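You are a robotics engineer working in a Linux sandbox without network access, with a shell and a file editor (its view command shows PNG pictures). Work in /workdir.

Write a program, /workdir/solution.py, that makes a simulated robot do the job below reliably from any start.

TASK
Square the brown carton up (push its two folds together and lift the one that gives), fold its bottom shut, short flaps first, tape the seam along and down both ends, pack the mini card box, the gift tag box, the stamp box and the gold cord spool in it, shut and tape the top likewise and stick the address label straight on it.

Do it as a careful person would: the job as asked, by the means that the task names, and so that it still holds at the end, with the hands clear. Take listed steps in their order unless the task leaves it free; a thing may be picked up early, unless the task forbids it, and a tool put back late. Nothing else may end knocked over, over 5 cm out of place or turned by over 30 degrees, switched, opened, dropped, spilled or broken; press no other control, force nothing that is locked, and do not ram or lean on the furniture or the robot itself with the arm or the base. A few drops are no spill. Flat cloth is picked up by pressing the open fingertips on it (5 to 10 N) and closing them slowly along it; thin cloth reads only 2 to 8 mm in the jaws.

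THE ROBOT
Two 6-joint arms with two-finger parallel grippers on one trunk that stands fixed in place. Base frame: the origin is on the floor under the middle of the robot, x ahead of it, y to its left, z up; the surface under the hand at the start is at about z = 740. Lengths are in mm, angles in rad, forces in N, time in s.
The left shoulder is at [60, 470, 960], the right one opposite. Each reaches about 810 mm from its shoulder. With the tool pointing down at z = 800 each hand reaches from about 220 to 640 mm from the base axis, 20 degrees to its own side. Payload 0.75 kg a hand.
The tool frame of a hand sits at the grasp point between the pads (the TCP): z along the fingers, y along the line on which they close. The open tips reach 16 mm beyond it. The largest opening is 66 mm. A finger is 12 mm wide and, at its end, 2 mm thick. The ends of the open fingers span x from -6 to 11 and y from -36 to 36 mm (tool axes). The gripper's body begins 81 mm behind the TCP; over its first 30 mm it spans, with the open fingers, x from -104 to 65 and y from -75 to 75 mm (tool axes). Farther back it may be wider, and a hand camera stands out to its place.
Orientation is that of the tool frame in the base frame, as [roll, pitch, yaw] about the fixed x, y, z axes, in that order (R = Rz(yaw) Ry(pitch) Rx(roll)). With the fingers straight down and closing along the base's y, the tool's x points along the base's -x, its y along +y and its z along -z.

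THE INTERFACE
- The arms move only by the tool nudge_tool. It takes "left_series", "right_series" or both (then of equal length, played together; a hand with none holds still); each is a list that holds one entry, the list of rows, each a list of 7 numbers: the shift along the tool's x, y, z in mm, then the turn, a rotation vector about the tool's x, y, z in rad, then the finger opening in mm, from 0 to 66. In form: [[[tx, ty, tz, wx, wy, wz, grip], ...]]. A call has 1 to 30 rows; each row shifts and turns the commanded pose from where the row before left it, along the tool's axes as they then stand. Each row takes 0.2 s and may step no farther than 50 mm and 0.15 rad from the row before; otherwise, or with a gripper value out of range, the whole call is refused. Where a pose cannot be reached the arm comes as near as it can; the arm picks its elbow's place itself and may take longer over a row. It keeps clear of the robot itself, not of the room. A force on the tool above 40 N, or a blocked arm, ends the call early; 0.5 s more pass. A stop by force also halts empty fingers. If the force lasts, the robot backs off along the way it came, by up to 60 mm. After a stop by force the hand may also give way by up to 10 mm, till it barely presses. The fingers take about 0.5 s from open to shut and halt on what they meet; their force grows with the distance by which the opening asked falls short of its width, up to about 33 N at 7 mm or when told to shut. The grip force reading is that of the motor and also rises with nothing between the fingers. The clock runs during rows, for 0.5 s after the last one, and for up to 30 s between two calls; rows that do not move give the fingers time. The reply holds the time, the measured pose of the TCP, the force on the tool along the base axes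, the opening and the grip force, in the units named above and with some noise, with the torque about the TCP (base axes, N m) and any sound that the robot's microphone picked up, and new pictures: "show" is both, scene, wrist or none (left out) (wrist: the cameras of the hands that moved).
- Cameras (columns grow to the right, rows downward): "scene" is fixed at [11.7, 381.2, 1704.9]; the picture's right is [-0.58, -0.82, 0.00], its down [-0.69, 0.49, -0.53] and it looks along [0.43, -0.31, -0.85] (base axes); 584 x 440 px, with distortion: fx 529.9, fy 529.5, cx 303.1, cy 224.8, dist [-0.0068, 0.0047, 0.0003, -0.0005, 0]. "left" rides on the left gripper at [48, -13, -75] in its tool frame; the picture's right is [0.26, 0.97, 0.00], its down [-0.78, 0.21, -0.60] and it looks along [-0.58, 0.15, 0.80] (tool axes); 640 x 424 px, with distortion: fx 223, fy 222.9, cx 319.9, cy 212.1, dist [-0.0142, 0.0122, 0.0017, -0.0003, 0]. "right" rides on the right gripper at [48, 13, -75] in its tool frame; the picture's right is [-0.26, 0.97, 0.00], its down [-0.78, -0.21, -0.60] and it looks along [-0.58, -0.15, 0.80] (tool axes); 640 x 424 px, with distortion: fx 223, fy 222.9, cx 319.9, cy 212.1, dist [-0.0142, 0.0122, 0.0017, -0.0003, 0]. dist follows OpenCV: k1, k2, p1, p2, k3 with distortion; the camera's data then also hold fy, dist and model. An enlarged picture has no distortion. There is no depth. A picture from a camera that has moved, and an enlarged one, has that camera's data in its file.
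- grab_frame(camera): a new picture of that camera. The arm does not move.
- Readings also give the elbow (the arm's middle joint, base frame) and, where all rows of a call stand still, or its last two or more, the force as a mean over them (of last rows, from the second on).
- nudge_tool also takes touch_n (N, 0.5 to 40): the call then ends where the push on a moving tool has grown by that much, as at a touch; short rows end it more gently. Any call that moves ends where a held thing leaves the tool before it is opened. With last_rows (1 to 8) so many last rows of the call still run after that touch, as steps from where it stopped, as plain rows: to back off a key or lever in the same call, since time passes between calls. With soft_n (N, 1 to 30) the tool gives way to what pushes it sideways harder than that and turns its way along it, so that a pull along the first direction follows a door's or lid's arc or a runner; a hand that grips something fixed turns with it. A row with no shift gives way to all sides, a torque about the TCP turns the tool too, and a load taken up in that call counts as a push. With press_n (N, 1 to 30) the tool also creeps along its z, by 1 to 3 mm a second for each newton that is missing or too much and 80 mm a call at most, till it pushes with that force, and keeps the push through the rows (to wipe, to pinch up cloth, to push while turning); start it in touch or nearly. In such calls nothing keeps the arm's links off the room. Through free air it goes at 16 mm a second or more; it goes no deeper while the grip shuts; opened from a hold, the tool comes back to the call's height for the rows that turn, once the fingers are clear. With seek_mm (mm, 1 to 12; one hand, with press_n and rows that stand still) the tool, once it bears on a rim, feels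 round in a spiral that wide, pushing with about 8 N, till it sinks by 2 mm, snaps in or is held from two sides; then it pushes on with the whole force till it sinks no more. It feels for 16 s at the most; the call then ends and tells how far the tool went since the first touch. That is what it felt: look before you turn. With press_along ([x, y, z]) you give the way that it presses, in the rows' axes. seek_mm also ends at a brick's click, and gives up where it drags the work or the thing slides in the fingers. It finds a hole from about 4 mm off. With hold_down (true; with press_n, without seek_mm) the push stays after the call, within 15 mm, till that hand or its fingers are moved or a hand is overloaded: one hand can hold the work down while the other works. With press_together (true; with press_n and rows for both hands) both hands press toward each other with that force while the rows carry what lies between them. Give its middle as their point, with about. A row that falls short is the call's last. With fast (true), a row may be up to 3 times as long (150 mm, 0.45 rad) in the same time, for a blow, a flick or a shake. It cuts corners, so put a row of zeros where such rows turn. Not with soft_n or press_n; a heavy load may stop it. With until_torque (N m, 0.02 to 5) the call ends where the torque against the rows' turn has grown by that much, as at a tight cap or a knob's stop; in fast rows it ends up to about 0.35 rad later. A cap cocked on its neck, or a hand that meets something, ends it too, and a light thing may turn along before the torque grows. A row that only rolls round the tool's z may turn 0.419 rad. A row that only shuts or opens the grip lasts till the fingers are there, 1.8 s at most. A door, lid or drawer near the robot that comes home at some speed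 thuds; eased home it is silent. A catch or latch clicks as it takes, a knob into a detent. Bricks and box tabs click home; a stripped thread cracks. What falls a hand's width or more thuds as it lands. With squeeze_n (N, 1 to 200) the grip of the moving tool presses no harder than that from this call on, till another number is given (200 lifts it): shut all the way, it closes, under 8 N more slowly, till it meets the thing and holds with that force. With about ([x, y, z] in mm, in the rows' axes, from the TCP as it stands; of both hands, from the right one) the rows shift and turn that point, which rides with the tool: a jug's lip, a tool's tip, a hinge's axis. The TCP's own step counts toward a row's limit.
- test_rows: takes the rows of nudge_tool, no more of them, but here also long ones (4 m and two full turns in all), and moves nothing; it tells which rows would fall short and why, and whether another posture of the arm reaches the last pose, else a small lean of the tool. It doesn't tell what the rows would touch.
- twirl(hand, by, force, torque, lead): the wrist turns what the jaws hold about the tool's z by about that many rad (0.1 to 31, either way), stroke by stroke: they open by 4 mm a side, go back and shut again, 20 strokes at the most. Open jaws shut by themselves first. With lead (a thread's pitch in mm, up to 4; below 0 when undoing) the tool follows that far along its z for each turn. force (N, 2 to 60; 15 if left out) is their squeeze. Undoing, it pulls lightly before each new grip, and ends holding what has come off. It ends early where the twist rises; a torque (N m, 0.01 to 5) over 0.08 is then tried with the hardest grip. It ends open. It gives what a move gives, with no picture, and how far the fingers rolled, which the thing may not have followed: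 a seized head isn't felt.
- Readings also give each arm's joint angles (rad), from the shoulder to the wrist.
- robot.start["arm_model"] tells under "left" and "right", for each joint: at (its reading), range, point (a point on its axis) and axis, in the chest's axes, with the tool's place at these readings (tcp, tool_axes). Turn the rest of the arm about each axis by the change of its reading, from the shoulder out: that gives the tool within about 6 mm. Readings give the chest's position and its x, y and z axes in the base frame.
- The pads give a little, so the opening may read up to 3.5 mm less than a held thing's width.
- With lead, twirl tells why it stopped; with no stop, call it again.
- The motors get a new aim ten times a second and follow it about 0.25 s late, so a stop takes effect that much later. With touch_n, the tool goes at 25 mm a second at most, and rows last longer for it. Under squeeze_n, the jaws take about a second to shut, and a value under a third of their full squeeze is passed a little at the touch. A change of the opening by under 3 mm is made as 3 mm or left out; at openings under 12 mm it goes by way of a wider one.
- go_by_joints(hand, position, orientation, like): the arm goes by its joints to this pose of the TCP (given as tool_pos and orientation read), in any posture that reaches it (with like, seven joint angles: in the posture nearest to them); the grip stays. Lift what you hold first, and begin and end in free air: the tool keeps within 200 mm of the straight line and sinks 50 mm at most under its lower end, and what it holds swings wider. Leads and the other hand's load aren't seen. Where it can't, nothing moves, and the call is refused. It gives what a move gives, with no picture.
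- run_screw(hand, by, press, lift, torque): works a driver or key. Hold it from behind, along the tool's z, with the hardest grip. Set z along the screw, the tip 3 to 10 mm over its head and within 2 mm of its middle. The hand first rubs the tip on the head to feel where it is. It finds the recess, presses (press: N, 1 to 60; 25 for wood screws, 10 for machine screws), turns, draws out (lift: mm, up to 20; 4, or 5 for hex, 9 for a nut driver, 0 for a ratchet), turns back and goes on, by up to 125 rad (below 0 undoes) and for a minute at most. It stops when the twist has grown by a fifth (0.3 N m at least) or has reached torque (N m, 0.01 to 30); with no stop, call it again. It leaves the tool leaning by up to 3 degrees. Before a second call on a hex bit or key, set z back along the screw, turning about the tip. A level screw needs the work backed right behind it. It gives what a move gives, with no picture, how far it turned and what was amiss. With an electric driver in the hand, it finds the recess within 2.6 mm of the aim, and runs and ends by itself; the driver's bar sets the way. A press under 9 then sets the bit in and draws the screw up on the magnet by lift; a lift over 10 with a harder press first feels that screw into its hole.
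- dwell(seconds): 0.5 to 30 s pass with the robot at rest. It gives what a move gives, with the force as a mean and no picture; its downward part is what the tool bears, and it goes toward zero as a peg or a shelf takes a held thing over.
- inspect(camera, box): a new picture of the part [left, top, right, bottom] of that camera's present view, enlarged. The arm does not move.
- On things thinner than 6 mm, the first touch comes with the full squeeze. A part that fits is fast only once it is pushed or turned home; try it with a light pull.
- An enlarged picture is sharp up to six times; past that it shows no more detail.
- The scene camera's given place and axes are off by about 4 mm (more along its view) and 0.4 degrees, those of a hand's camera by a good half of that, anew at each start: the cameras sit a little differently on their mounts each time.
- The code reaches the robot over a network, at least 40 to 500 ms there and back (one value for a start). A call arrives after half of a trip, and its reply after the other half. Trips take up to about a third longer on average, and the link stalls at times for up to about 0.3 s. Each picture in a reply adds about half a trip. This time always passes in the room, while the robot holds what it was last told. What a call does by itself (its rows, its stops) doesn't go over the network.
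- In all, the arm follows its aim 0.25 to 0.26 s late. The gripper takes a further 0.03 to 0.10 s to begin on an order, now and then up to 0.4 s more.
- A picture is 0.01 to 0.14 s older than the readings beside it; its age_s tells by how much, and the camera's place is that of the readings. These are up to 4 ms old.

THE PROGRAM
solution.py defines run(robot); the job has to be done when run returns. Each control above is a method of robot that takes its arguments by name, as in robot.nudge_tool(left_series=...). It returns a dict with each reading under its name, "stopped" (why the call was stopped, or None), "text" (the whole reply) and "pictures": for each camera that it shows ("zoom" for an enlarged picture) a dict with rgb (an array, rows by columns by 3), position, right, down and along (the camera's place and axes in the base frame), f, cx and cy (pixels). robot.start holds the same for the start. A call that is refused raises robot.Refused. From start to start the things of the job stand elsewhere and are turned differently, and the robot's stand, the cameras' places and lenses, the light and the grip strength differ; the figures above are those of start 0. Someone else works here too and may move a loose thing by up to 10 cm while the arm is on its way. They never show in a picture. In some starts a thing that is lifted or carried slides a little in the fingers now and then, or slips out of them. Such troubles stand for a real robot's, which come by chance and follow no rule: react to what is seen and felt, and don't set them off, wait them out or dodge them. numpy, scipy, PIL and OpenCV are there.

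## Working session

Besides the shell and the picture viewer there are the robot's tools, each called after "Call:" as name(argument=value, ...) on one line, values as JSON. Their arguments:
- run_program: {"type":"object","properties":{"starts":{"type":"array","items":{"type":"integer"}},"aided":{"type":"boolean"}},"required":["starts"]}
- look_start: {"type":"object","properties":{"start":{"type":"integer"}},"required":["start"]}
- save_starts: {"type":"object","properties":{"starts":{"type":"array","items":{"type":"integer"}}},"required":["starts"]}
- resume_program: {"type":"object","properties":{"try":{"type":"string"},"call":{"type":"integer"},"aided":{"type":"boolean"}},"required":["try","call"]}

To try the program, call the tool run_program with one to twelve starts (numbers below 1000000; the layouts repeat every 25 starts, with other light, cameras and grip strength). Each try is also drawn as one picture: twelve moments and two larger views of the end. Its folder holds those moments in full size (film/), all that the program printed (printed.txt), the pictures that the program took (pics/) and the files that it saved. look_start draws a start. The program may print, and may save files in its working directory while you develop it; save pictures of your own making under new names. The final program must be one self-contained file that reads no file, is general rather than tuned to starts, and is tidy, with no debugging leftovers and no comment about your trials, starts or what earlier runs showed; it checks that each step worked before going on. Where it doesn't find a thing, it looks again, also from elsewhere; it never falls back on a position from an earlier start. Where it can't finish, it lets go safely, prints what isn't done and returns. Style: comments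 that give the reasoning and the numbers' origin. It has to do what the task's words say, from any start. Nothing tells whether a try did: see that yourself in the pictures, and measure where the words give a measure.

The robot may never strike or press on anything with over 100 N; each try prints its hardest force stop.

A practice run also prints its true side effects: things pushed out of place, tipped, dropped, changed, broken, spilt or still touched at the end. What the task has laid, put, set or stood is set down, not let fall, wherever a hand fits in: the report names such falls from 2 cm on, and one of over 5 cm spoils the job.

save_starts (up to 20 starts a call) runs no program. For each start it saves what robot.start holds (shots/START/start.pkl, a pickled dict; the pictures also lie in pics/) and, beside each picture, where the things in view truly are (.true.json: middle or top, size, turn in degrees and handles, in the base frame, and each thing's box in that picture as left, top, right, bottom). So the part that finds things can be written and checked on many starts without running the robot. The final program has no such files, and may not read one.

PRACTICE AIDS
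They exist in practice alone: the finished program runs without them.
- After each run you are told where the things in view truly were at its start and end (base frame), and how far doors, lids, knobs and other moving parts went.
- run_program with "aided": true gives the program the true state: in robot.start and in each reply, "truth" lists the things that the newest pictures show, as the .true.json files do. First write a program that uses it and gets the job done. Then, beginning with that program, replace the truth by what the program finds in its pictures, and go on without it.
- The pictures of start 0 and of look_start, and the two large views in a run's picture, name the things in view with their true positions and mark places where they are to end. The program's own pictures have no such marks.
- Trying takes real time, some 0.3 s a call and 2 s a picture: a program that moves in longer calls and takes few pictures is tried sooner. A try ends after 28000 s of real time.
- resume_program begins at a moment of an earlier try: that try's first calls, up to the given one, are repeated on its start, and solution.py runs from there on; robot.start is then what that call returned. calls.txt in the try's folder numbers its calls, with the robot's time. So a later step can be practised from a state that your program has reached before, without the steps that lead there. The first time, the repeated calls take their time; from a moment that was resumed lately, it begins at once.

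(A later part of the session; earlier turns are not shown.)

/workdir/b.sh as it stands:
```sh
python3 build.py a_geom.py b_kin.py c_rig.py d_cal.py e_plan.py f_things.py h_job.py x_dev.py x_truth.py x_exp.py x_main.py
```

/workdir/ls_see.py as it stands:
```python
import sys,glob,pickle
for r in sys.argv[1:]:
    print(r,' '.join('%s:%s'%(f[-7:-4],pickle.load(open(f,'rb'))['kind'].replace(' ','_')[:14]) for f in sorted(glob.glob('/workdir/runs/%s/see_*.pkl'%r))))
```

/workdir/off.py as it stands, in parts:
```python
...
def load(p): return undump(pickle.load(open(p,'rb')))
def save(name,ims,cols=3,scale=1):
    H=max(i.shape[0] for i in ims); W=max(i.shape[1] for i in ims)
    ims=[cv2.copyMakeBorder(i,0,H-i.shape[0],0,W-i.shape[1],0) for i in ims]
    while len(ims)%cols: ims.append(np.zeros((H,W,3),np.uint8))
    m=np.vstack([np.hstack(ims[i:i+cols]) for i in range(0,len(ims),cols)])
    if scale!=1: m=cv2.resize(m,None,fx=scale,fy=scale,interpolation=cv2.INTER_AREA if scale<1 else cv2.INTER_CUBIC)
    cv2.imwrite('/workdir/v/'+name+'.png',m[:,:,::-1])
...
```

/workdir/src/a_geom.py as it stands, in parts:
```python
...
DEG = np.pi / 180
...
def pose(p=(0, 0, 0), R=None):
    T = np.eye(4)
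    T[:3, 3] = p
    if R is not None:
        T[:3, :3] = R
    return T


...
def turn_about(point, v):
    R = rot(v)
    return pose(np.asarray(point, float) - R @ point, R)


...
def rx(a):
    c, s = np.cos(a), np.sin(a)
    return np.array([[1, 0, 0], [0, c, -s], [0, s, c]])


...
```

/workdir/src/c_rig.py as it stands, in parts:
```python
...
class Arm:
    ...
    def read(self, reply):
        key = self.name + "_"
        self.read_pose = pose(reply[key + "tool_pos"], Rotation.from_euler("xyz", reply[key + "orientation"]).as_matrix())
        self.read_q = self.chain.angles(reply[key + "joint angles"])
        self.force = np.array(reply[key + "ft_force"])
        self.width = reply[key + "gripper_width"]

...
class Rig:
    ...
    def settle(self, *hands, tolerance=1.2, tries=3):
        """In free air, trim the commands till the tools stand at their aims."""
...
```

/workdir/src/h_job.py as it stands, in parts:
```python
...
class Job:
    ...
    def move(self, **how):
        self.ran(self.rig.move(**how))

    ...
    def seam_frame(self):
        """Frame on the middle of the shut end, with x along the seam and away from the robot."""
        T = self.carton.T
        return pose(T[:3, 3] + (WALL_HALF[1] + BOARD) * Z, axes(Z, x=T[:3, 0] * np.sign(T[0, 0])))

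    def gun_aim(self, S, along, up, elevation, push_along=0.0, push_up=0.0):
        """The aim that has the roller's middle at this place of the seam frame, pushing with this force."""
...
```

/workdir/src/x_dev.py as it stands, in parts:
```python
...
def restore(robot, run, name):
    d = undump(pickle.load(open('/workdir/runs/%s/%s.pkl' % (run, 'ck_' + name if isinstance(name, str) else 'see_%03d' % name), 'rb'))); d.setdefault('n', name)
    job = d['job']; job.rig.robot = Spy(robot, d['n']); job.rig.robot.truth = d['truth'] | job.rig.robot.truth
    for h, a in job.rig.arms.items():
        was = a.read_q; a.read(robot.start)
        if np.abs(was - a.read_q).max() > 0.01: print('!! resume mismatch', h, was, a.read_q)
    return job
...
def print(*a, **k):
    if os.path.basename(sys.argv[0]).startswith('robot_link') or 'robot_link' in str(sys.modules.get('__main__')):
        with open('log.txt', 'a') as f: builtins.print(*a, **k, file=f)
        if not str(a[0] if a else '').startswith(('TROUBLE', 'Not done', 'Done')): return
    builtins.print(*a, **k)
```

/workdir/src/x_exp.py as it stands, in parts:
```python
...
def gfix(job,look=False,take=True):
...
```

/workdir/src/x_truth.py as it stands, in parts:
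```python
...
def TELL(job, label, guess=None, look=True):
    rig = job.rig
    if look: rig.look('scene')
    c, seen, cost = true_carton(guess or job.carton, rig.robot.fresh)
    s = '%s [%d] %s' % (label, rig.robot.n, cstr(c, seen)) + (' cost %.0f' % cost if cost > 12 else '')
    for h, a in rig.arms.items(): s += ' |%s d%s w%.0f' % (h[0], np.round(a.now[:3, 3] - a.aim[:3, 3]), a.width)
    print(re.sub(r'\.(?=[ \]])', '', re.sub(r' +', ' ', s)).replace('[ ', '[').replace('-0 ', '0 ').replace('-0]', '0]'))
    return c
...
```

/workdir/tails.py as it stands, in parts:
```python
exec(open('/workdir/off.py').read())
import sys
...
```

```bash
cd /workdir && grep -v '^(' runs/073*/log.txt | cut -c1-125 | head -50; echo; grep -v 'gun t' runs/074*/log.txt | cut -c1-120 | head -50
```

```text
      gun t1053 [8. 3. 5.] swivel 6.4 pry 0.9 roller [145.  -2.  77.] axis [ -0. -57.   0.] elev 102 F [ 8.4  4.  -8.9]
      gun t1059 [8. 3. 6.] swivel 6.6 pry 0.9 roller [145.  -1.   8.] axis [ -0. -57.   0.] elev 108 F [ 2.7 -0.6 -2.4]
go ((125, -45, 108, -4), (125, -45, 108, -5.5))
      gun t1061 [7. 4. 5.] swivel 5.7 pry 3.4 roller [131.  -1.   6.] axis [ -1. -57.   0.] elev 110 F [ 12.3   1.6 -10.6]
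   [call 547] heard: rip
      gun t1063 [10.  7.  6.] swivel 5.4 pry 17.3 roller [131.   1.  -2.] axis [ -1. -57.  -0.] elev 105 F [ 13.6   0.3 -10.6
      gun t1064 [10.  6.  6.] swivel 5.3 pry 17.5 roller [131.   1.  -2.] axis [ -1. -57.  -0.] elev 105 F [ 12.7  -0.7 -11. 
go ((125, -8, 108, -5.5),)
   [call 551] heard: rip
      gun t1066 [11.  6.  6.] swivel 4.3 pry 18.7 roller [132.   4.  13.] axis [ -1. -57.  -1.] elev 104 F [  3.6  -3.9 -11.8
   [call 553] heard: rip
      gun t1068 [9. 7. 6.] swivel 4.8 pry 19.3 roller [133.   6.  31.] axis [ -1. -57.  -1.] elev 104 F [  4.2  -2.2 -11.3]
go ((125, 0, 105, -2.5), (124, 10, 102, -1.5), (118, 19, 102, -0.5), (102, 19, 100))
      gun t1069 [13.  4.  6.] swivel 4.3 pry 7.6 roller [130.   8.  39.] axis [  0. -57.  -2.] elev 100 F [ 10.3   5.2 -10.1]
   [call 557] heard: rip
      gun t1071 [15.  4.  6.] swivel 3.0 pry 3.6 roller [125.  12.  58.] axis [ -1. -57.  -4.] elev 100 F [10.7  3.9 -8.3]
      gun t1073 [15.  3.  6.] swivel 2.2 pry 1.9 roller [106.  14.  65.] axis [ -1. -57.  -4.] elev 100 F [10.5  4.7 -8.8]
      gun t1074 [16.  3.  6.] swivel 2.3 pry 1.9 roller [104.  13.  64.] axis [ -1. -57.  -4.] elev 99 F [ 10.8   3.4 -10.2]
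go ((100, 12, 100, 0, -7), (20, 12, 95, 0, -7))
      gun t1076 [16.  4.  6.] swivel 2.9 pry 0.3 roller [103.  13.  63.] axis [ -1. -57.  -4.] elev 99 F [ 0.4 -1.2  7.1]
   [call 565] heard: rip
      gun t1078 [14.  2.  6.] swivel 4.4 pry 0.2 roller [91.  6. 62.] axis [ -1. -57.  -2.] elev 98 F [7.9 1.6 1.9]
   [call 567] heard: rip
      gun t1080 [14.  2.  6.] swivel 7.0 pry -0.9 roller [65. -2. 62.] axis [ -0. -57.   0.] elev 99 F [7.8 2.5 0.8]
   [call 569] heard: rip
      gun t1081 [14.  1.  6.] swivel 6.7 pry -1.0 roller [43. -2. 62.] axis [ -0. -57.   0.] elev 98 F [6.7 2.6 1.7]
   [call 571] heard: rip
      gun t1083 [15.  1.  6.] swivel 5.9 pry -0.8 roller [23. -1. 61.] axis [ -0. -57.  -0.] elev 97 F [ 6.3  3.2 -0.3]
   [call 573] heard: rip
      gun t1084 [14.  1.  6.] swivel 6.4 pry -0.7 roller [16. -2. 62.] axis [ -0. -57.   0.] elev 96 F [ 6.8  4.5 -0.8]
end [575] K[422 -14 792] hd -36 up[0 0 57] skew 92 F0[93,90,90,90] F1[?,90,90,?] |l d[6 -15 40] w44 |r d[2 -3 21] w22

go ((100, 22, 100),)  [ 10.   4. -10.]
   [call 541] heard: rip
go ((100, 12, 100, 0, -7),) heard: rip [ 1. -0.  4.]
retouch
go ((100, 22, 100),)  [  2.   0. -11.]
go ((100, 12, 100, 0, -7),)  [-2. -1.  5.]
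   [call 545] heard: rip
go ((70, 12, 100, 0, -7),) heard: rip [ 8.  4. -2.]
retouch
go ((70, 22, 100),)  [  1.   0. -11.]
   [call 548] heard: rip
go ((70, 12, 100, 0, -7),) heard: rip [-1. -0.  4.]
go ((55, 12, 100, 0, -7),)  [ 8.  4. -3.]
reverse
go ((62, 12, 100, 0, -7),)  [-8. -3.  3.]
go ((70, 12, 100, 0, -7),)  [-6. -3.  1.]
   [call 552] heard: rip
go ((80, 12, 100, 0, -7),) heard: rip [-8. -3.  2.]
   [call 553] heard: rip
go ((95, 12, 100, 0, -7),) heard: rip [-9. -3.  1.]
   [call 555] heard: rip
go ((60, 12, 100, 0, -7),) heard: rip [ 8.  4. -4.]
lift
go ((60, 30, 100),)  [  0.  -0. -10.]
go ((60, 45, 100),)  [  1.  -0. -12.]
go ((60, 60, 100),)  [  1.   0. -10.]
go ((60, 80, 100),)  [  1.   1. -11.]
   [call 563] heard: snap
go ((60, 110, 100),) heard: snap [  2.   1. -10.]
gap 30
go ((105, 22, 100),)  [-6. -3. -0.]
   [call 566] heard: rip
go ((105, 12, 100, 0, -7),) heard: rip [-1.  1.  4.]
   [call 567] heard: rip
go ((85, 12, 100, 0, -7),) heard: rip [ 8.  4. -3.]
go ((85, 22, 100),)  [  2.  -0. -11.]
go ((55, 22, 100),)  [10.  6. -9.]
   [call 571] heard: rip
go ((55, 12, 100, 0, -7),) heard: rip [1. 1. 4.]
   [call 573] heard: rip
go ((15, 12, 100, 0, -7),) heard: rip [ 8.  5. -3.]
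   [call 574] heard: snap
go ((15, 110, 100),) heard: snap [ -0.   1. -11.]
gap 45
go ((105, 22, 100),)  [-9. -3. -3.]
   [call 576] heard: rip
go ((105, 12, 100, 0, -7),) heard: rip [1. 0. 6.]
   [call 577] heard: rip
go ((85, 12, 100, 0, -7),) heard: rip [ 9.  4. -3.]
go ((85, 22, 100),)  [  2.   1. -10.]
```

```bash
cd /workdir && cat > src/x_main.py <<'EOF'
TRACE = False
def run(robot):
    self = job = restore(robot, '072_start47', 538); rig = job.rig; rig.heard = ''; ims = []
    rig.robot.fresh = rig.robot.truth; gfix(job); S0 = self.seam_frame()
    def go(*stops, speed=40, pic=False, y=0, roll=0):
        S = S0 @ pose([0, y, 0], rx(roll * DEG))
        rig.heard = ''; rig.move(right=[self.gun_aim(S, *stop) for stop in stops], speed=speed, spin=speed / 70, rest=1)
        if rig.heard or pic: print('go', stops[-1], y, roll, rig.heard.replace('heard: ', ''), rig.right.width)
        if pic: gfix(job, True, False)
    print('side slip')
    go((105, 25, 100), speed=120); go((105, 10, 100, 0, -7)); go((85, 10, 100, 0, -7), pic=True)
    for y in (10, 20, 30, 40): go((85, 10, 100, 0, -7), y=y, pic=True)
    go((85, 25, 100), y=20); go((85, 130, 100), speed=120); gfix(job, True)
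    for roll in (2, 3, 4, -2, -3, -4, 6):
        print('roll', roll); go((105, 25, 100), speed=120, roll=roll); go((105, 10, 100, 0, -8), roll=roll, pic=True); go((105, 130, 100), speed=120)
    gfix(job, True)
    for y, z in ((50, -45), (-50, -45), (0, -28), (50, -28)):
        e, f = 108, 4.5
        print('wall', y, z)
        go((150, 30, e), (145, z, e), speed=120, y=y); rig.settle('right')
        go((125, z, e, -4), (125, z, e, -f), pic=True, y=y)
        go((125, -8, e, -f), pic=True, y=y)
        go((150, -8, e), y=y); go((160, 100, 105), speed=120); gfix(job, True)
    TELL(job, 'end')
EOF
sh b.sh
```

```text
(no output)
```

Call:
resume_program(try="072_start47", call=538, aided=true)

```text
start 47: the program ran to its end; ended at 1178 s after 87 calls; force stops 0; side effects: swap gun is still touched; swap back top is still touched; swap front top is still touched; picture: runs/077_start47/film.png
truly, at the start (base frame, mm): brown carton middle [499.0, 164.0, 742.0], turned -103.0 degrees; mini card box middle [587.0, 410.0, 761.0], turned -89.0 degrees; brown carton inside top [456.0, 174.0, 823.0], turned -103.0 degrees; gift tag box middle [497.0, 407.0, 758.0], turned -94.0 degrees; stamp box middle [409.0, 456.0, 759.0], turned -87.0 degrees; gold cord spool middle [408.0, 361.0, 761.0], turned 89.0 degrees; address label middle [452.0, -427.0, 815.0], turned -104.0 degrees; brown carton back bottom flap middle [374.0, 29.0, 751.0], turned to 0.0 degrees (shut 90.0, open 0.0); brown carton left bottom flap middle [421.0, 213.0, 748.0], turned to 0.0 degrees (shut 90.0, open 0.0); brown carton back wall middle [463.0, 8.0, 751.0], turned to 178.0 degrees (shut 90.0, open 0.0); brown carton front bottom flap middle [410.0, 185.0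, 742.0], turned to 0.0 degrees (shut 90.0, open 0.0); goods tray middle [497.0, 412.0, 745.0], turned -91.0 degrees; brown carton left wall middle [506.0, 193.0, 748.0], turned to 2.0 degrees (shut 90.0, open 0.0); brown carton back top flap middle [552.0, -12.0, 751.0], turned to 0.0 degrees (shut 90.0, open 0.0); brown carton left top flap middle [591.0, 174.0, 748.0], turned to 0.0 degrees (shut 90.0, open 0.0); red tape gun middle [513.0, -247.0, 769.0], turned -13.0 degrees
truly, at the end (base frame, mm): brown carton middle [468.0, 54.0, 792.0], turned -36.0 degrees; address label middle [452.0, -427.0, 815.0], turned -104.0 degrees; brown carton left top flap middle [366.0, 28.0, 839.0], turned to 90.5 degrees (shut 90.0, open 0.0); brown carton front top flap middle [444.0, 21.0, 843.0], turned to 90.3 degrees (shut 90.0, open 0.0); brown carton back top flap middle [401.0, -50.0, 843.0], turned to 90.4 degrees (shut 90.0, open 0.0); brown carton left wall middle [331.0, 50.0, 792.0], turned to 87.7 degrees (shut 90.0, open 0.0); red tape gun middle [623.0, -148.0, 1060.0], turned 125.0 degrees; brown carton back wall middle [378.0, -83.0, 792.0], turned to 92.3 degrees (shut 90.0, open 0.0); brown carton right top flap middle [480.0, -57.0, 837.0], turned to 93.3 degrees (shut 90.0, open 0.0); brown carton right wall middle [514.0, -80.0, 792.0], turned to 87.7 degrees (shut 90.0, open 0.0); goods tray middle [497.0, 412.0, 745.0], turned -91.0 degrees; carton leaflet middle [877.0, 52.0, 873.0], turned -89.0 degrees
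truly, parts that move: brown carton back bottom flap turns from 90 (shut) to 0 (open) degrees: 0 at the start, 0 to 0 on the way, 0 at the end; brown carton left bottom flap turns from 90 (shut) to 0 (open) degrees: 0 at the start, 0 to 0 on the way, 0 at the end; brown carton back wall turns from 90 (shut) to 0 (open) degrees: 178 at the start, 92.3 to 178 on the way, 92.3 at the end; brown carton front bottom flap turns from 90 (shut) to 0 (open) degrees: 0 at the start, 0 to 0 on the way, 0 at the end; brown carton left wall turns from 90 (shut) to 0 (open) degrees: 2 at the start, 2 to 87.7 on the way, 87.7 at the end; brown carton back top flap turns from 90 (shut) to 0 (open) degrees: 0 at the start, 0 to 90.4 on the way, 90.4 at the end; brown carton left top flap turns from 90 (shut) to 0 (open) degrees: 0 at the start, 0 to 90.5 on the way, 90.5 at the end; brown carton front top flap turns from 90 (shut) to 0 (open) degrees: 90.3 at the start, 90.3 to 90.3 on the way, 90.3 at the end
```

```bash
cd /workdir && grep -v '\[call' runs/077*/log.txt | sed 's/ F \[.*//; s/  */ /g' | cut -c1-125
```

```text
 gun t1053 [8. 3. 5.] swivel 6.4 pry 0.9 roller [145. -2. 77.] axis [ -0. -57. 0.] elev 102
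side slip
go (105, 10, 100, 0, -7) 0 0 rip 21.9
go (85, 10, 100, 0, -7) 0 0 rip 21.9
 gun t1058 [6. 3. 5.] swivel 6.8 pry 0.3 roller [95. -3. 62.] axis [ -0. -57. 1.] elev 98
go (85, 10, 100, 0, -7) 10 0 21.9
 gun t1060 [8. 3. 5.] swivel 8.1 pry -0.4 roller [91. 3. 62.] axis [ 0. -57. 2.] elev 99
go (85, 10, 100, 0, -7) 20 0 21.9
 gun t1062 [6. 2. 5.] swivel 8.8 pry -0.7 roller [89. 9. 63.] axis [ 0. -57. 3.] elev 99
go (85, 10, 100, 0, -7) 30 0 21.9
 gun t1063 [8. 2. 5.] swivel 8.7 pry -0.6 roller [89. 19. 62.] axis [ 0. -57. 3.] elev 99
go (85, 10, 100, 0, -7) 40 0 21.9
 gun t1065 [7. 2. 5.] swivel 9.2 pry -0.3 roller [90. 29. 63.] axis [ 0. -57. 3.] elev 99
go (85, 130, 100) 0 0 snap 21.9
 gun t1070 [7. 4. 5.] swivel 7.0 pry 0.2 roller [ 82. -2. 187.] axis [ 0. -57. 0.] elev 101
roll 2
go (105, 10, 100, 0, -8) 0 2 rip 22.1
 gun t1074 [8. 2. 5.] swivel 8.0 pry -1.4 roller [110. -6. 62.] axis [ 0. -57. 1.] elev 98
go (105, 130, 100) 0 0 snap 21.9
roll 3
go (105, 10, 100, 0, -8) 0 3 rip 22.1
 gun t1080 [7. 2. 5.] swivel 5.2 pry -0.5 roller [112. 5. 62.] axis [ -1. -57. -2.] elev 97
go (105, 130, 100) 0 0 snap 21.9
roll 4
go (105, 10, 100, 0, -8) 0 4 rip 22.1
 gun t1087 [7. 2. 5.] swivel 4.8 pry -1.2 roller [110. 7. 63.] axis [ -0. -57. -3.] elev 98
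go (105, 130, 100) 0 0 snap 21.9
roll -2
go (105, 10, 100, 0, -8) 0 -2 rip 22.1
 gun t1093 [8. 3. 5.] swivel 4.3 pry -1.3 roller [110. 10. 63.] axis [ -0. -57. -3.] elev 98
go (105, 130, 100) 0 0 snap 21.9
roll -3
go (105, 10, 100, 0, -8) 0 -3 22.1
 gun t1100 [8. 3. 5.] swivel 2.9 pry -1.5 roller [111. 15. 63.] axis [ -0. -57. -5.] elev 98
roll -4
go (105, 10, 100, 0, -8) 0 -4 21.9
 gun t1106 [10. 2. 5.] swivel -0.4 pry 1.2 roller [131. 16. 42.] axis [ -2. -57. -6.] elev 94
go (105, 130, 100) 0 0 rip, snap 21.9
roll 6
go (105, 10, 100, 0, -8) 0 6 21.9
 gun t1113 [10. 2. 5.] swivel -1.3 pry 1.9 roller [133. 19. 44.] axis [ -1. -57. -7.] elev 93
 gun t1116 [9. 3. 4.] swivel -1.3 pry 2.0 roller [111. 29. 183.] axis [ -2. -57. -8.] elev 98
wall 50 -45
go (125, -45, 108, -4.5) 50 0 24.8
 gun t1124 [11. 5. 5.] swivel -2.2 pry 13.8 roller [130. 50. -3.] axis [ -0. -57. -0.] elev 106
go (125, -8, 108, -4.5) 50 0 25.1
 gun t1126 [11. 6. 5.] swivel -2.6 pry 14.4 roller [129. 53. 31.] axis [ -0. -57. -1.] elev 106
 gun t1131 [15. 4. 4.] swivel -6.1 pry 1.6 roller [159. 16. 145.] axis [ -1. -57. -4.] elev 106
wall -50 -45
go (125, -45, 108, -4.5) -50 0 24.8
 gun t1139 [16. 7. 4.] swivel -7.4 pry 13.3 roller [133. -46. -1.] axis [ 0. -57. -1.] elev 106
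go (125, -8, 108, -4.5) -50 0 25.1
 gun t1142 [16. 7. 4.] swivel -6.8 pry 13.8 roller [132. -48. 34.] axis [ 1. -57. -1.] elev 106
 gun t1146 [20. 4. 3.] swivel -11.2 pry 1.9 roller [160. 15. 147.] axis [ -2. -57. -5.] elev 105
wall 0 -28
go (125, -28, 108, -4.5) 0 0 rip 25.1
 gun t1155 [21. 8. 3.] swivel -11.8 pry 13.7 roller [130. 3. 16.] axis [ 1. -57. -1.] elev 106
go (125, -8, 108, -4.5) 0 0 25.4
 gun t1157 [22. 9. 3.] swivel -11.8 pry 15.1 roller [131. 5. 34.] axis [ 1. -57. -1.] elev 105
go (160, 100, 105) 0 0 snap 21.9
 gun t1161 [26. 4. -0.] swivel -16.0 pry 1.8 roller [158. 17. 148.] axis [ -2. -57. -5.] elev 105
wall 50 -28
go (125, -28, 108, -4.5) 50 0 25.1
 gun t1171 [27. 9. -0.] swivel -17.2 pry 14.4 roller [130. 52. 12.] axis [ 2. -57. -1.] elev 105
go (125, -8, 108, -4.5) 50 0 25.4
 gun t1173 [26. 10. 1.] swivel -17.1 pry 14.8 roller [129. 52. 32.] axis [ 2. -57. -1.] elev 106
 gun t1178 [32. 5. -4.] swivel -21.7 pry 1.4 roller [158. 22. 144.] axis [ -2. -57. -5.] elev 106
end [625] K[423 -15 792] hd -35 up[0 0 57] skew 92 F0[93,90,90,90] F1[?,?,?,?] |l d[7 -15 41] w44 |r d[2 1 -4] w22
```

```bash
cd /workdir && cat > src/x_main.py <<'EOF'
TRACE = False
def run(robot):
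    self = job = restore(robot, '072_start47', 538); rig = job.rig; rig.heard = ''; ims = []
    rig.robot.fresh = rig.robot.truth; gfix(job); S0 = self.seam_frame()
    def go(*stops, speed=40, pic=False, y=0, roll=0, yaw=0):
        S = S0 @ turn_about([80, 0, 0], yaw * DEG * Z) @ pose([0, y, 0], rx(roll * DEG))
        rig.heard = ''; rig.move(right=[self.gun_aim(S, *stop) for stop in stops], speed=speed, spin=speed / 70, rest=1)
        if pic: print('go', stops[-1], 'y', y, 'roll', roll, 'yaw', yaw, rig.heard.replace('heard: ', '').upper(), rig.right.width)
        if pic: gfix(job, True, False)
    for y, roll, yaw, f in ((9, 0, 0, 6), (13, 0, 0, 6), (17, 0, 0, 6), (22, 0, 0, 6), (-9, 0, 0, 6), (-13, 0, 0, 6), (-18, 0, 0, 6), (0, 4, 0, 6), (0, 7, 0, 6), (0, 12, 0, 6), (0, -7, 0, 6), (0, 0, 10, 6), (0, 0, -20, 6), (0, 0, 0, 0), (0, 0, 0, 1), (0, 0, 0, 2), (0, 0, 0, 3)):
        k = dict(y=y, roll=roll, yaw=yaw)
        go((80, 28, 85), speed=120, **k); rig.settle('right', tries=2); go((80, 9, 85, 0, -f), pic=True, **k); go((80, 130, 85), speed=150); gfix(job, True)
    TELL(job, 'end')
EOF
sh b.sh
```

```text
(no output)
```

Call:
resume_program(try="072_start47", call=538, aided=true)

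```text
start 47: the program ran to its end; ended at 1203 s after 113 calls; force stops 0; side effects: swap gun is still touched; swap back top is still touched; swap front top is still touched; picture: runs/078_start47/film.png
truly, at the start (base frame, mm): brown carton middle [499.0, 164.0, 742.0], turned -103.0 degrees; mini card box middle [587.0, 410.0, 761.0], turned -89.0 degrees; brown carton inside top [456.0, 174.0, 823.0], turned -103.0 degrees; gift tag box middle [497.0, 407.0, 758.0], turned -94.0 degrees; stamp box middle [409.0, 456.0, 759.0], turned -87.0 degrees; gold cord spool middle [408.0, 361.0, 761.0], turned 89.0 degrees; address label middle [452.0, -427.0, 815.0], turned -104.0 degrees; brown carton back bottom flap middle [374.0, 29.0, 751.0], turned to 0.0 degrees (shut 90.0, open 0.0); brown carton left bottom flap middle [421.0, 213.0, 748.0], turned to 0.0 degrees (shut 90.0, open 0.0); brown carton back wall middle [463.0, 8.0, 751.0], turned to 178.0 degrees (shut 90.0, open 0.0); brown carton front bottom flap middle [410.0, 185.0, 742.0], turned to 0.0 degrees (shut 90.0, open 0.0); goods tray middle [497.0, 412.0, 745.0], turned -91.0 degrees; brown carton left wall middle [506.0, 193.0, 748.0], turned to 2.0 degrees (shut 90.0, open 0.0); brown carton back top flap middle [552.0, -12.0, 751.0], turned to 0.0 degrees (shut 90.0, open 0.0); brown carton left top flap middle [591.0, 174.0, 748.0], turned to 0.0 degrees (shut 90.0, open 0.0); red tape gun middle [513.0, -247.0, 769.0], turned -13.0 degrees
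truly, at the end (base frame, mm): brown carton middle [468.0, 54.0, 792.0], turned -36.0 degrees; address label middle [452.0, -427.0, 815.0], turned -104.0 degrees; brown carton left top flap middle [366.0, 28.0, 839.0], turned to 90.5 degrees (shut 90.0, open 0.0); brown carton front top flap middle [444.0, 21.0, 843.0], turned to 90.3 degrees (shut 90.0, open 0.0); brown carton back top flap middle [401.0, -50.0, 843.0], turned to 90.4 degrees (shut 90.0, open 0.0); red tape gun middle [516.0, -81.0, 1120.0], turned -41.0 degrees; brown carton left wall middle [332.0, 50.0, 792.0], turned to 87.7 degrees (shut 90.0, open 0.0); brown carton back wall middle [378.0, -83.0, 792.0], turned to 92.3 degrees (shut 90.0, open 0.0); brown carton right top flap middle [480.0, -57.0, 837.0], turned to 93.1 degrees (shut 90.0, open 0.0); brown carton right wall middle [514.0, -80.0, 792.0], turned to 87.7 degrees (shut 90.0, open 0.0); goods tray middle [497.0, 412.0, 745.0], turned -91.0 degrees
truly, parts that move: brown carton back bottom flap turns from 90 (shut) to 0 (open) degrees: 0 at the start, 0 to 0 on the way, 0 at the end; brown carton left bottom flap turns from 90 (shut) to 0 (open) degrees: 0 at the start, 0 to 0 on the way, 0 at the end; brown carton back wall turns from 90 (shut) to 0 (open) degrees: 178 at the start, 92.3 to 178 on the way, 92.3 at the end; brown carton front bottom flap turns from 90 (shut) to 0 (open) degrees: 0 at the start, 0 to 0 on the way, 0 at the end; brown carton left wall turns from 90 (shut) to 0 (open) degrees: 2 at the start, 2 to 87.7 on the way, 87.7 at the end; brown carton back top flap turns from 90 (shut) to 0 (open) degrees: 0 at the start, 0 to 90.4 on the way, 90.4 at the end; brown carton left top flap turns from 90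 (shut) to 0 (open) degrees: 0 at the start, 0 to 90.5 on the way, 90.5 at the end; brown carton front top flap turns from 90 (shut) to 0 (open) degrees: 90.3 at the start, 90.3 to 90.4 on the way, 90.3 at the end
```

```bash
cd /workdir && grep -v '\[call' runs/078*/log.txt | grep -A1 '^go' | grep -v '^--' | sed 's/ F \[.*//; s/  */ /g; s/gun t.*pry/pry/' | paste - - | cut -c1-150
```

```text
go (80, 9, 85, 0, -6) y 9 roll 0 yaw 0 RIP 21.9	 pry 0.8 roller [79. 7. 63.] axis [ 0. -57. 0.] elev 85
go (80, 9, 85, 0, -6) y 13 roll 0 yaw 0 RIP 21.9	 pry 0.3 roller [80. 10. 63.] axis [ -0. -57. 1.] elev 85
go (80, 9, 85, 0, -6) y 17 roll 0 yaw 0 21.9	 pry 0.8 roller [80. 19. 63.] axis [ -0. -57. -1.] elev 85
go (80, 9, 85, 0, -6) y 22 roll 0 yaw 0 21.9	 pry 0.3 roller [77. 18. 63.] axis [ -0. -57. 1.] elev 86
go (80, 9, 85, 0, -6) y -9 roll 0 yaw 0 RIP 21.9	 pry -0.1 roller [ 77. -11. 63.] axis [ -0. -57. 0.] elev 86
go (80, 9, 85, 0, -6) y -13 roll 0 yaw 0 21.9	 pry 0.1 roller [ 78. -15. 63.] axis [ -0. -57. 0.] elev 85
go (80, 9, 85, 0, -6) y -18 roll 0 yaw 0 21.9	 pry 0.1 roller [ 78. -21. 63.] axis [ 0. -57. 1.] elev 85
go (80, 9, 85, 0, -6) y 0 roll 4 yaw 0 RIP 21.9	 pry 0.1 roller [78. -3. 63.] axis [ -1. -57. 0.] elev 85
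go (80, 9, 85, 0, -6) y 0 roll 7 yaw 0 RIP 21.9	 pry 0.2 roller [76. -5. 63.] axis [ -0. -57. 1.] elev 85
go (80, 9, 85, 0, -6) y 0 roll 12 yaw 0 RIP 21.9	 pry 0.4 roller [77. -4. 63.] axis [ 0. -57. 0.] elev 85
go (80, 9, 85, 0, -6) y 0 roll -7 yaw 0 RIP 21.9	 pry 0.8 roller [79. 1. 63.] axis [ -1. -57. 0.] elev 85
go (80, 9, 85, 0, -6) y 0 roll 0 yaw 10 RIP 21.9	 pry 0.2 roller [78. -1. 63.] axis [ 10. -56. -0.] elev 85
go (80, 9, 85, 0, -6) y 0 roll 0 yaw -20 RIP 21.9	 pry 0.1 roller [78. -0. 63.] axis [-20. -54. 0.] elev 85
go (80, 9, 85, 0, 0) y 0 roll 0 yaw 0 21.9	 pry 0.1 roller [77. -1. 69.] axis [ -0. -57. -0.] elev 85
go (80, 9, 85, 0, -1) y 0 roll 0 yaw 0 21.9	 pry 0.2 roller [78. 1. 63.] axis [ 0. -57. -0.] elev 85
go (80, 9, 85, 0, -2) y 0 roll 0 yaw 0 21.9	 pry 0.7 roller [79. 0. 63.] axis [ 0. -57. -1.] elev 85
go (80, 9, 85, 0, -3) y 0 roll 0 yaw 0 RIP 21.9	 pry 0.6 roller [79. -0. 63.] axis [ 0. -57. 0.] elev 85
```

```bash
cd /workdir
cat src/d_cal.py; ls runs/072_start31/pics | head -40 | tr '\n' ' '; du -sh runs; df -h /workdir | tail -1
```

```text
# ---------------------------------------------------------------------------
# Calibration. The joint readings are off by constant angles and every camera sits a little off its stated
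# place. The leaflet is rich in corners and stands still, so all cameras look at it, the hands from six
# postures each, and the errors are those that make all rays to the same corner meet.
# ---------------------------------------------------------------------------
LEAFLET_MIDDLE_Z = TABLE + 130      # it leans back about 25 degrees behind the work place
LEAFLET_LEAN = 25 * DEG
# Camera place, row of the picture that sees the leaflet (degrees below its middle) and roll of the view,
# for the left hand; the right one mirrors them. They spread all six joint angles widely.
SURVEY = [((320, 450, 1150), -30, -80), ((250, 430, 1240), 10, -70), ((280, 130, 1070), -30, -10),
          ((420, 210, 1240), -30, 10), ((300, 260, 1190), -30, 70), ((410, 370, 1190), -30, 100)]


def gaze(arm, eye, target, row, roll):
    """Tool pose that puts its camera at `eye` and sees `target` at the given row angle, clear of the fingers."""
    seen = arm.camera[:3, :3] @ unit([-0.03 * arm.chain.side, np.tan(row), 1])
    R = axes(np.asarray(target, float) - eye, x=-Z) @ rz(roll) @ axes(seen, x=X).T
    return pose(eye - R @ arm.camera[:3, 3], R)


def find_leaflet(view):
    """Middle of the dark print on white that stands behind the work place."""
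    rgb = view.rgb.astype(np.float32)
    grey = rgb.mean(-1)
    paper = cv2.morphologyEx(rgb, cv2.MORPH_CLOSE, np.ones((5, 5)))
    white = (paper[..., 2] > 0.68 * paper[..., 0]) & (paper.mean(-1) > np.median(grey))
    rows, columns = np.nonzero(white & (grey < 0.85 * paper.mean(-1)))
    P = view.hit(np.c_[columns, rows], LEAFLET_MIDDLE_Z)
    P = P[(P[:, 0] > 600) & (P[:, 0] < 1050) & (np.abs(P[:, 1]) < 400)]
    if len(P) < 30:
        return np.array([800.0, 0.0, LEAFLET_MIDDLE_Z])
    return np.median(P, 0)


def leaflet_tracks(views, middle):
    """Pixels of the same leaflet corners in many views: arrays of corner number, view number and pixel."""
    u, v = np.meshgrid(np.arange(-330, 330, 0.8), np.arange(-260, 260, 0.8))
    plane = middle - u[..., None] * Y - v[..., None] * np.array([np.sin(LEAFLET_LEAN), 0, np.cos(LEAFLET_LEAN)])
    sift = cv2.SIFT_create(2500, contrastThreshold=0.02)
    maps, flats, keys = [], [], []
    for view in views:
        # Drawn onto the leaflet's rough plane, all views look alike whatever their slant.
        maps.append(view.project(plane).astype(np.float32))
        grey = sample(cv2.cvtColor(view.rgb, cv2.COLOR_RGB2GRAY), maps[-1]).astype(np.float32)
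        flats.append(np.clip(grey * 220 / max(np.percentile(grey, 97), 20), 0, 255).astype(np.uint8))
        mask = cv2.erode(view.holds(maps[-1]).astype(np.uint8), np.ones((9, 9))) * (cv2.blur(flats[-1], (21, 21)) > 60)
        points, codes = sift.detectAndCompute(flats[-1], mask.astype(np.uint8))
        keys.append((np.array([p.pt for p in points], np.float32), codes))

    def link(a, b):
        if min(len(keys[a][0]), len(keys[b][0])) < 20:
            return None, []
        pairs = cv2.BFMatcher().knnMatch(keys[a][1], keys[b][1], k=2)
        i, j = np.array([(m.queryIdx, m.trainIdx) for m, n in pairs if m.distance < 0.8 * n.distance], int).reshape(-1, 2).T
        H, good = cv2.findHomography(keys[a][0][i], keys[b][0][j], cv2.RANSAC, 2.5) if len(i) > 12 else (None, None)
        return (H, keys[a][0][i[good.ravel() > 0]]) if H is not None and good.sum() >= 15 else (None, [])

    def detail(image):
        image = image.astype(np.float32)
        wide = cv2.GaussianBlur(image, (0, 0), 7)
        return np.clip(128 + 200 * (cv2.GaussianBlur(image, (0, 0), 1.0) - wide) / (wide + 25), 0, 255).astype(np.uint8)

    richest = np.argsort([-len(k[0]) * (view.name != "scene") for k, view in zip(keys, views)])[:3]
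    links = max(([link(a, b) for b in range(len(views))] for a in richest),
                key=lambda found: sum(np.sqrt(len(p)) for _, p in found) - np.sqrt(max(len(p) for _, p in found)))
    first = int(np.argmax([len(p) for _, p in links]))
    shared = np.concatenate([p for k, (_, p) in enumerate(links) if k != first and len(p)] or [np.zeros((0, 2))])
    if len(shared) < 60:
        raise Trouble("the cameras found too little in common to calibrate the arms")
    mask = np.zeros(u.shape, np.uint8)
    mask[tuple(shared[:, ::-1].astype(int).T)] = 1
    base = detail(flats[first])
    corners = cv2.goodFeaturesToTrack(base, 160, 0.02, 14, mask=cv2.dilate(mask, np.ones((17, 17))), blockSize=9)
    tracks = []
    for k, (H, _) in enumerate(links):
        if H is None:
            continue
        over = detail(cv2.warpPerspective(flats[k], H, u.shape[::-1], flags=cv2.INTER_LINEAR | cv2.WARP_INVERSE_MAP))
        moved, found, _ = cv2.calcOpticalFlowPyrLK(base, over, corners, None, winSize=(25, 25), maxLevel=1)
        places = sample(maps[k], cv2.perspectiveTransform(moved, H)[:, 0])
        for n, (a, b) in enumerate(zip(corners[:, 0], moved[:, 0])):
            patches = [cv2.getRectSubPix(image, (25, 25), tuple(map(float, p))) for image, p in ((base, a), (over, b))]
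            if found[n] and np.linalg.norm(a - b) < 8 and cv2.matchTemplate(*patches, cv2.TM_CCOEFF_NORMED)[0, 0] > 0.8:
                tracks.append((n, k, *places[n]))
    tracks = np.array(tracks)
    tracks = tracks[np.bincount(tracks[:, 0].astype(int))[tracks[:, 0].astype(int)] >= 4]
    return np.unique(tracks[:, 0], return_inverse=True)[1], tracks[:, 1].astype(int), tracks[:, 2:]


def adjust(rig, views, angles, tracks):
    """Bundle adjustment: sets joint offsets and camera mounts, and returns the corners and the rays' miss (mm)."""
    corner, seen_in, pixels = tracks
    local = np.zeros((len(corner), 3))
    for k, view in enumerate(views):
        local[seen_in == k] = view.rays(pixels[seen_in == k]) @ view.T[:3, :3]
    stated = camera_pose(rig.lenses["scene"])
    # Expected size of each error, from the robot's description; then a small error of each single view,
    # for the arm's flex. A view counts as much as some 20 corners, since its corners err together.
    one_arm = np.r_[np.array([1.5, 1.2, 1.2, 4, 3, 4]) * DEG, [2.0] * 3, [0.25 * DEG] * 3]
    spread = np.r_[one_arm, one_arm, 3, 3, 5, [0.4 * DEG] * 3, np.tile([0.06 * DEG] * 3, len(views))]
    weight = np.sqrt(20 / np.maximum(np.bincount(seen_in), 20))[seen_in] / 0.15

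    def misses(x):
        x = x * spread
        cameras = []
        for view, q, wobble in zip(views, angles, x[30:].reshape(-1, 3)):
            if view.name == "scene":
                T = stated @ pose(x[24:27], rot(x[27:30]))
            else:
                arm, e = rig.arms[view.name], x[12 * HANDS.index(view.name):]
                T = arm.chain.forward(q + e[:6]) @ arm.camera @ pose(e[6:9], rot(e[9:12])) @ pose(R=rot(wobble))
            cameras.append(T)
        cameras = np.array(cameras)[seen_in]
        d, eye = np.einsum("nij,nj->ni", cameras[:, :3, :3], local), cameras[:, :3, 3]
        across = np.eye(3) - d[:, :, None] * d[:, None, :]
        A, b = np.zeros((corner.max() + 1, 3, 3)), np.zeros((corner.max() + 1, 3))
        np.add.at(A, corner, across * trust[:, None, None])
        np.add.at(b, corner, np.einsum("nij,nj->ni", across, eye) * trust[:, None])
        points = np.linalg.solve(A + 1e-9 * np.eye(3), b[..., None])[..., 0]
        return np.einsum("nij,nj->ni", across, points[corner] - eye), points

    x, trust = np.zeros(len(spread)), np.ones(len(corner))
    for _ in range(4):
        x = least_squares(lambda x: np.r_[(misses(x)[0] * (weight * np.sqrt(trust))[:, None]).ravel(), x], x,
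                          method="lm", max_nfev=5 * len(x)).x
        miss = np.linalg.norm(misses(x)[0], axis=1)
        trust = 1 / (1 + (miss / (2.5 * np.median(miss))) ** 4)
    points = misses(x)[1]
    x = x * spread
    for k, h in enumerate(HANDS):
        arm, e = rig.arms[h], x[12 * k:]
        arm.aim_q = arm.aim_q + e[:6] - arm.offset
        arm.offset, arm.mount = e[:6], pose(e[6:9], rot(e[9:12]))
    rig.scene_pose = stated @ pose(x[24:27], rot(x[27:30]))
    return points, np.median(miss)


def calibrate(rig):
    """Returns points of the leaflet."""
    middle = find_leaflet(rig.look("scene"))
    outline = middle + np.array([[s * 65, t * 220, s * 140] for s in (-1, 1) for t in (-1, 1)])
    views, angles = [], []
    for h, arm in rig.arms.items():
        # Rows count from the commanded pose, which the readings do not tell; a move to a given pose fixes it.
        rig.jump(h, arm.q - [0, 0.05, 0, 0, 0, 0])
    for number, (eye, row, roll) in enumerate(SURVEY):
        goals = {}
        for h, arm in rig.arms.items():
            side = arm.chain.side
            T = gaze(arm, np.array(eye) * [1, side, 1], middle, row * DEG, side * roll * DEG)
            goals[h] = [arm.chain.inverse(T, flip=False)]
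        rig.play(rig.rows_of(**goals))
        rig.call("dwell", seconds=0.6)      # a picture is older than its readings, so the arms must be at rest
        for h in HANDS + ("scene",) * (number in (0, 2)):
            views.append(rig.look(h, outline, margin=1.0))
            angles.append(rig.arms[h].read_q if h != "scene" else None)
    tracks = leaflet_tracks(views, middle)
    counts = np.bincount(tracks[1], minlength=len(views))
    points, miss = adjust(rig, views, angles, tracks)
    for h in HANDS:
        if sum(n >= 15 for n, view in zip(counts, views) if view.name == h) < 4 or miss > 1.0:
            raise Trouble("the %s arm could not be calibrated" % h)
    return points

000_left.json 000_left.png 000_right.json 000_right.png 000_scene.json 000_scene.png 001_scene.json 001_scene.png 007_zoom.json 007_zoom.png 008_zoom.json 008_zoom.png 009_zoom.json 009_zoom.png 013_zoom.json 013_zoom.png 014_zoom.json 014_zoom.png 018_zoom.json 018_zoom.png 019_zoom.json 019_zoom.png 020_zoom.json 020_zoom.png 024_zoom.json 024_zoom.png 025_zoom.json 025_zoom.png 029_zoom.json 029_zoom.png 030_zoom.json 030_zoom.png 034_zoom.json 034_zoom.png 035_zoom.json 035_zoom.png 038_left.json 038_left.png 039_right.json 039_right.png 1.4G	runs
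/dev/vda        252G  2.9G   79G   4% /
```

View /workdir/runs/072_start31/pics/018_zoom.png

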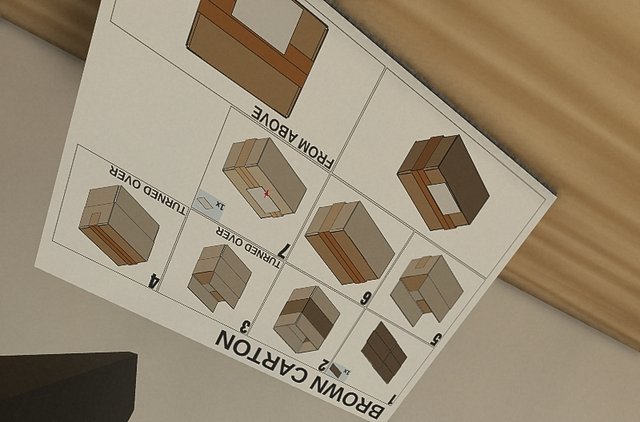

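```bash
cd /workdir && python3 -c "
import cv2,numpy as np
im=cv2.imread('runs/072_start31/pics/018_zoom.png')
o=[]
for c in ((443,182),(119,225),(255,60)):
    M=cv2.getRotationMatrix2D(c,207,4.0); M[:,2]+=np.array([220,220])-c
    o.append(cv2.warpAffine(im,M,(440,440),flags=cv2.INTER_CUBIC))
cv2.imwrite('v/a.png',np.clip(np.hstack(o)*1.4,0,255).astype('uint8'))"
```

```text
(no output)
```

View /workdir/v/a.png

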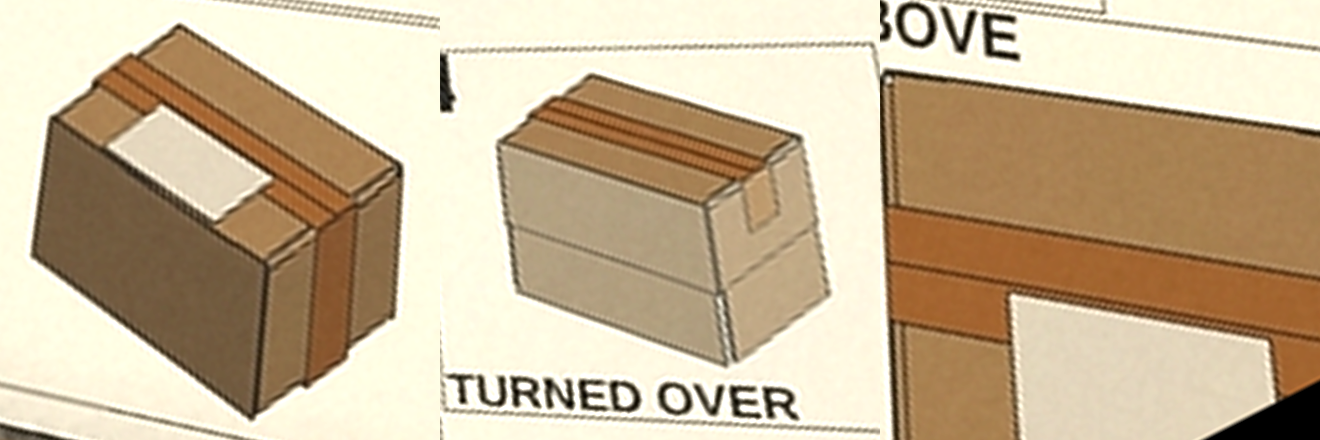

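```bash
cd /workdir && python3 ls_see.py 072_start31 | tr '\n' ';' | cut -c1-1800; echo; for d in runs/*; do n=$(ls $d/see_*.pkl 2>/dev/null | wc -l); [ $n -gt 0 ] && echo -n "$d:$n "; done; cat sh1.py
```

```text
072_start31 033:survey 037:carton 040:confirm 048:carton 052:confirm 071:carton 075:confirm 085:carton 088:confirm 098:carton 101:confirm 114:carton 117:confirm 137:carton 140:confirm 160:carton 163:confirm 173:carton 176:confirm 187:confirm 196:carton 199:gun 202:confirm 212:held_shut 216:gun_near 232:held_gun 236:held_gun 265:carton 268:confirm 277:carton 281:confirm 291:carton 294:confirm 304:carton 308:confirm 321:carton 324:goods 326:good_near_mini 339:above_mini_car 346:packed_mini_ca 350:goods 352:good_near_gift 363:above_gift_tag 370:packed_gift_ta 374:goods 376:good_near_stam 390:above_stamp_bo 397:packed_stamp_b 401:goods 403:good_near_gold 412:above_gold_cor 419:packed_gold_co 423:confirm 442:carton 445:confirm 461:carton 464:confirm 474:carton 477:confirm 485:confirm 494:carton 497:gun 500:confirm 510:held_shut 514:gun_near 529:held_gun 534:held_gun 566:carton 569:label 572:confirm 577:label_near 588:label_over 602:carton 614:carton;

runs/057_start0:6 runs/057_start14:14 runs/058_start14:1 runs/059_start14:1 runs/060_start0:20 runs/060_start4:6 runs/061_start0:4 runs/062_start0:29 runs/062_start4:6 runs/063_start0:52 runs/063_start4:72 runs/064_start4:1 runs/065_start31:18 runs/065_start33:18 runs/065_start46:9 runs/065_start47:6 runs/066_start47:1 runs/067_start47:1 runs/069_start31:16 runs/069_start47:16 runs/070_start31:1 runs/071_start47:2 runs/072_start31:74 runs/072_start47:74 # usage: sh1.py out cols scale run:file[:x0,y0,x1,y1] ...
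import sys,cv2,numpy as np,glob
out,cols,sc=sys.argv[1],int(sys.argv[2]),float(sys.argv[3]); ims=[]
for a in sys.argv[4:]:
    p=a.split(':'); f=sorted(glob.glob('/workdir/runs/%s*/pics/%s*.png'%(p[0],p[1])))[0]; im=cv2.imread(f); s=sc
    if len(p)>2: x0,y0,x1,y1=map(int,p[2].split(',')); s=sc*im.shape[1]/(x1-x0); im=im[y0:y1,x0:x1]
    im=cv2.resize(im,None,fx=s,fy=s,interpolation=cv2.INTER_AREA if s<1 else cv2.INTER_CUBIC); cv2.putText(im,p[0]+' '+f.split('/')[-1][:-4],(3,14),0,0.45,(0,255,255),1); ims.append(im)
H=max(i.shape[0] for i in ims); W=max(i.shape[1] for i in ims)
ims=[cv2.copyMakeBorder(i,0,H-i.shape[0],0,W-i.shape[1],0) for i in ims]
while len(ims)%cols: ims.append(np.zeros((H,W,3),np.uint8))
cv2.imwrite('/workdir/v/'+out+'.png',np.vstack([np.hstack(ims[i:i+cols]) for i in range(0,len(ims),cols)]))
```

```bash
cd /workdir && cat > sv.py <<'EOF'
# sv.py cols scale run:NNN[:viewidx] ... -> v/a.png
exec(open('/workdir/off.py').read())
ims=[]
for a in sys.argv[3:]:
    p=a.split(':'); d=load(glob.glob('runs/%s/see_%03d.pkl'%(p[0].replace('_','_start'),int(p[1])))[0])
    ims+=[v.rgb for k,v in enumerate(d['views']) if len(p)<3 or str(k) in p[2]]
save('a',ims,int(sys.argv[1]),float(sys.argv[2]))
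EOF
python3 sv.py 3 0.8 072_31:33 072_31:37 072_31:137
```

```text
(no output)
```

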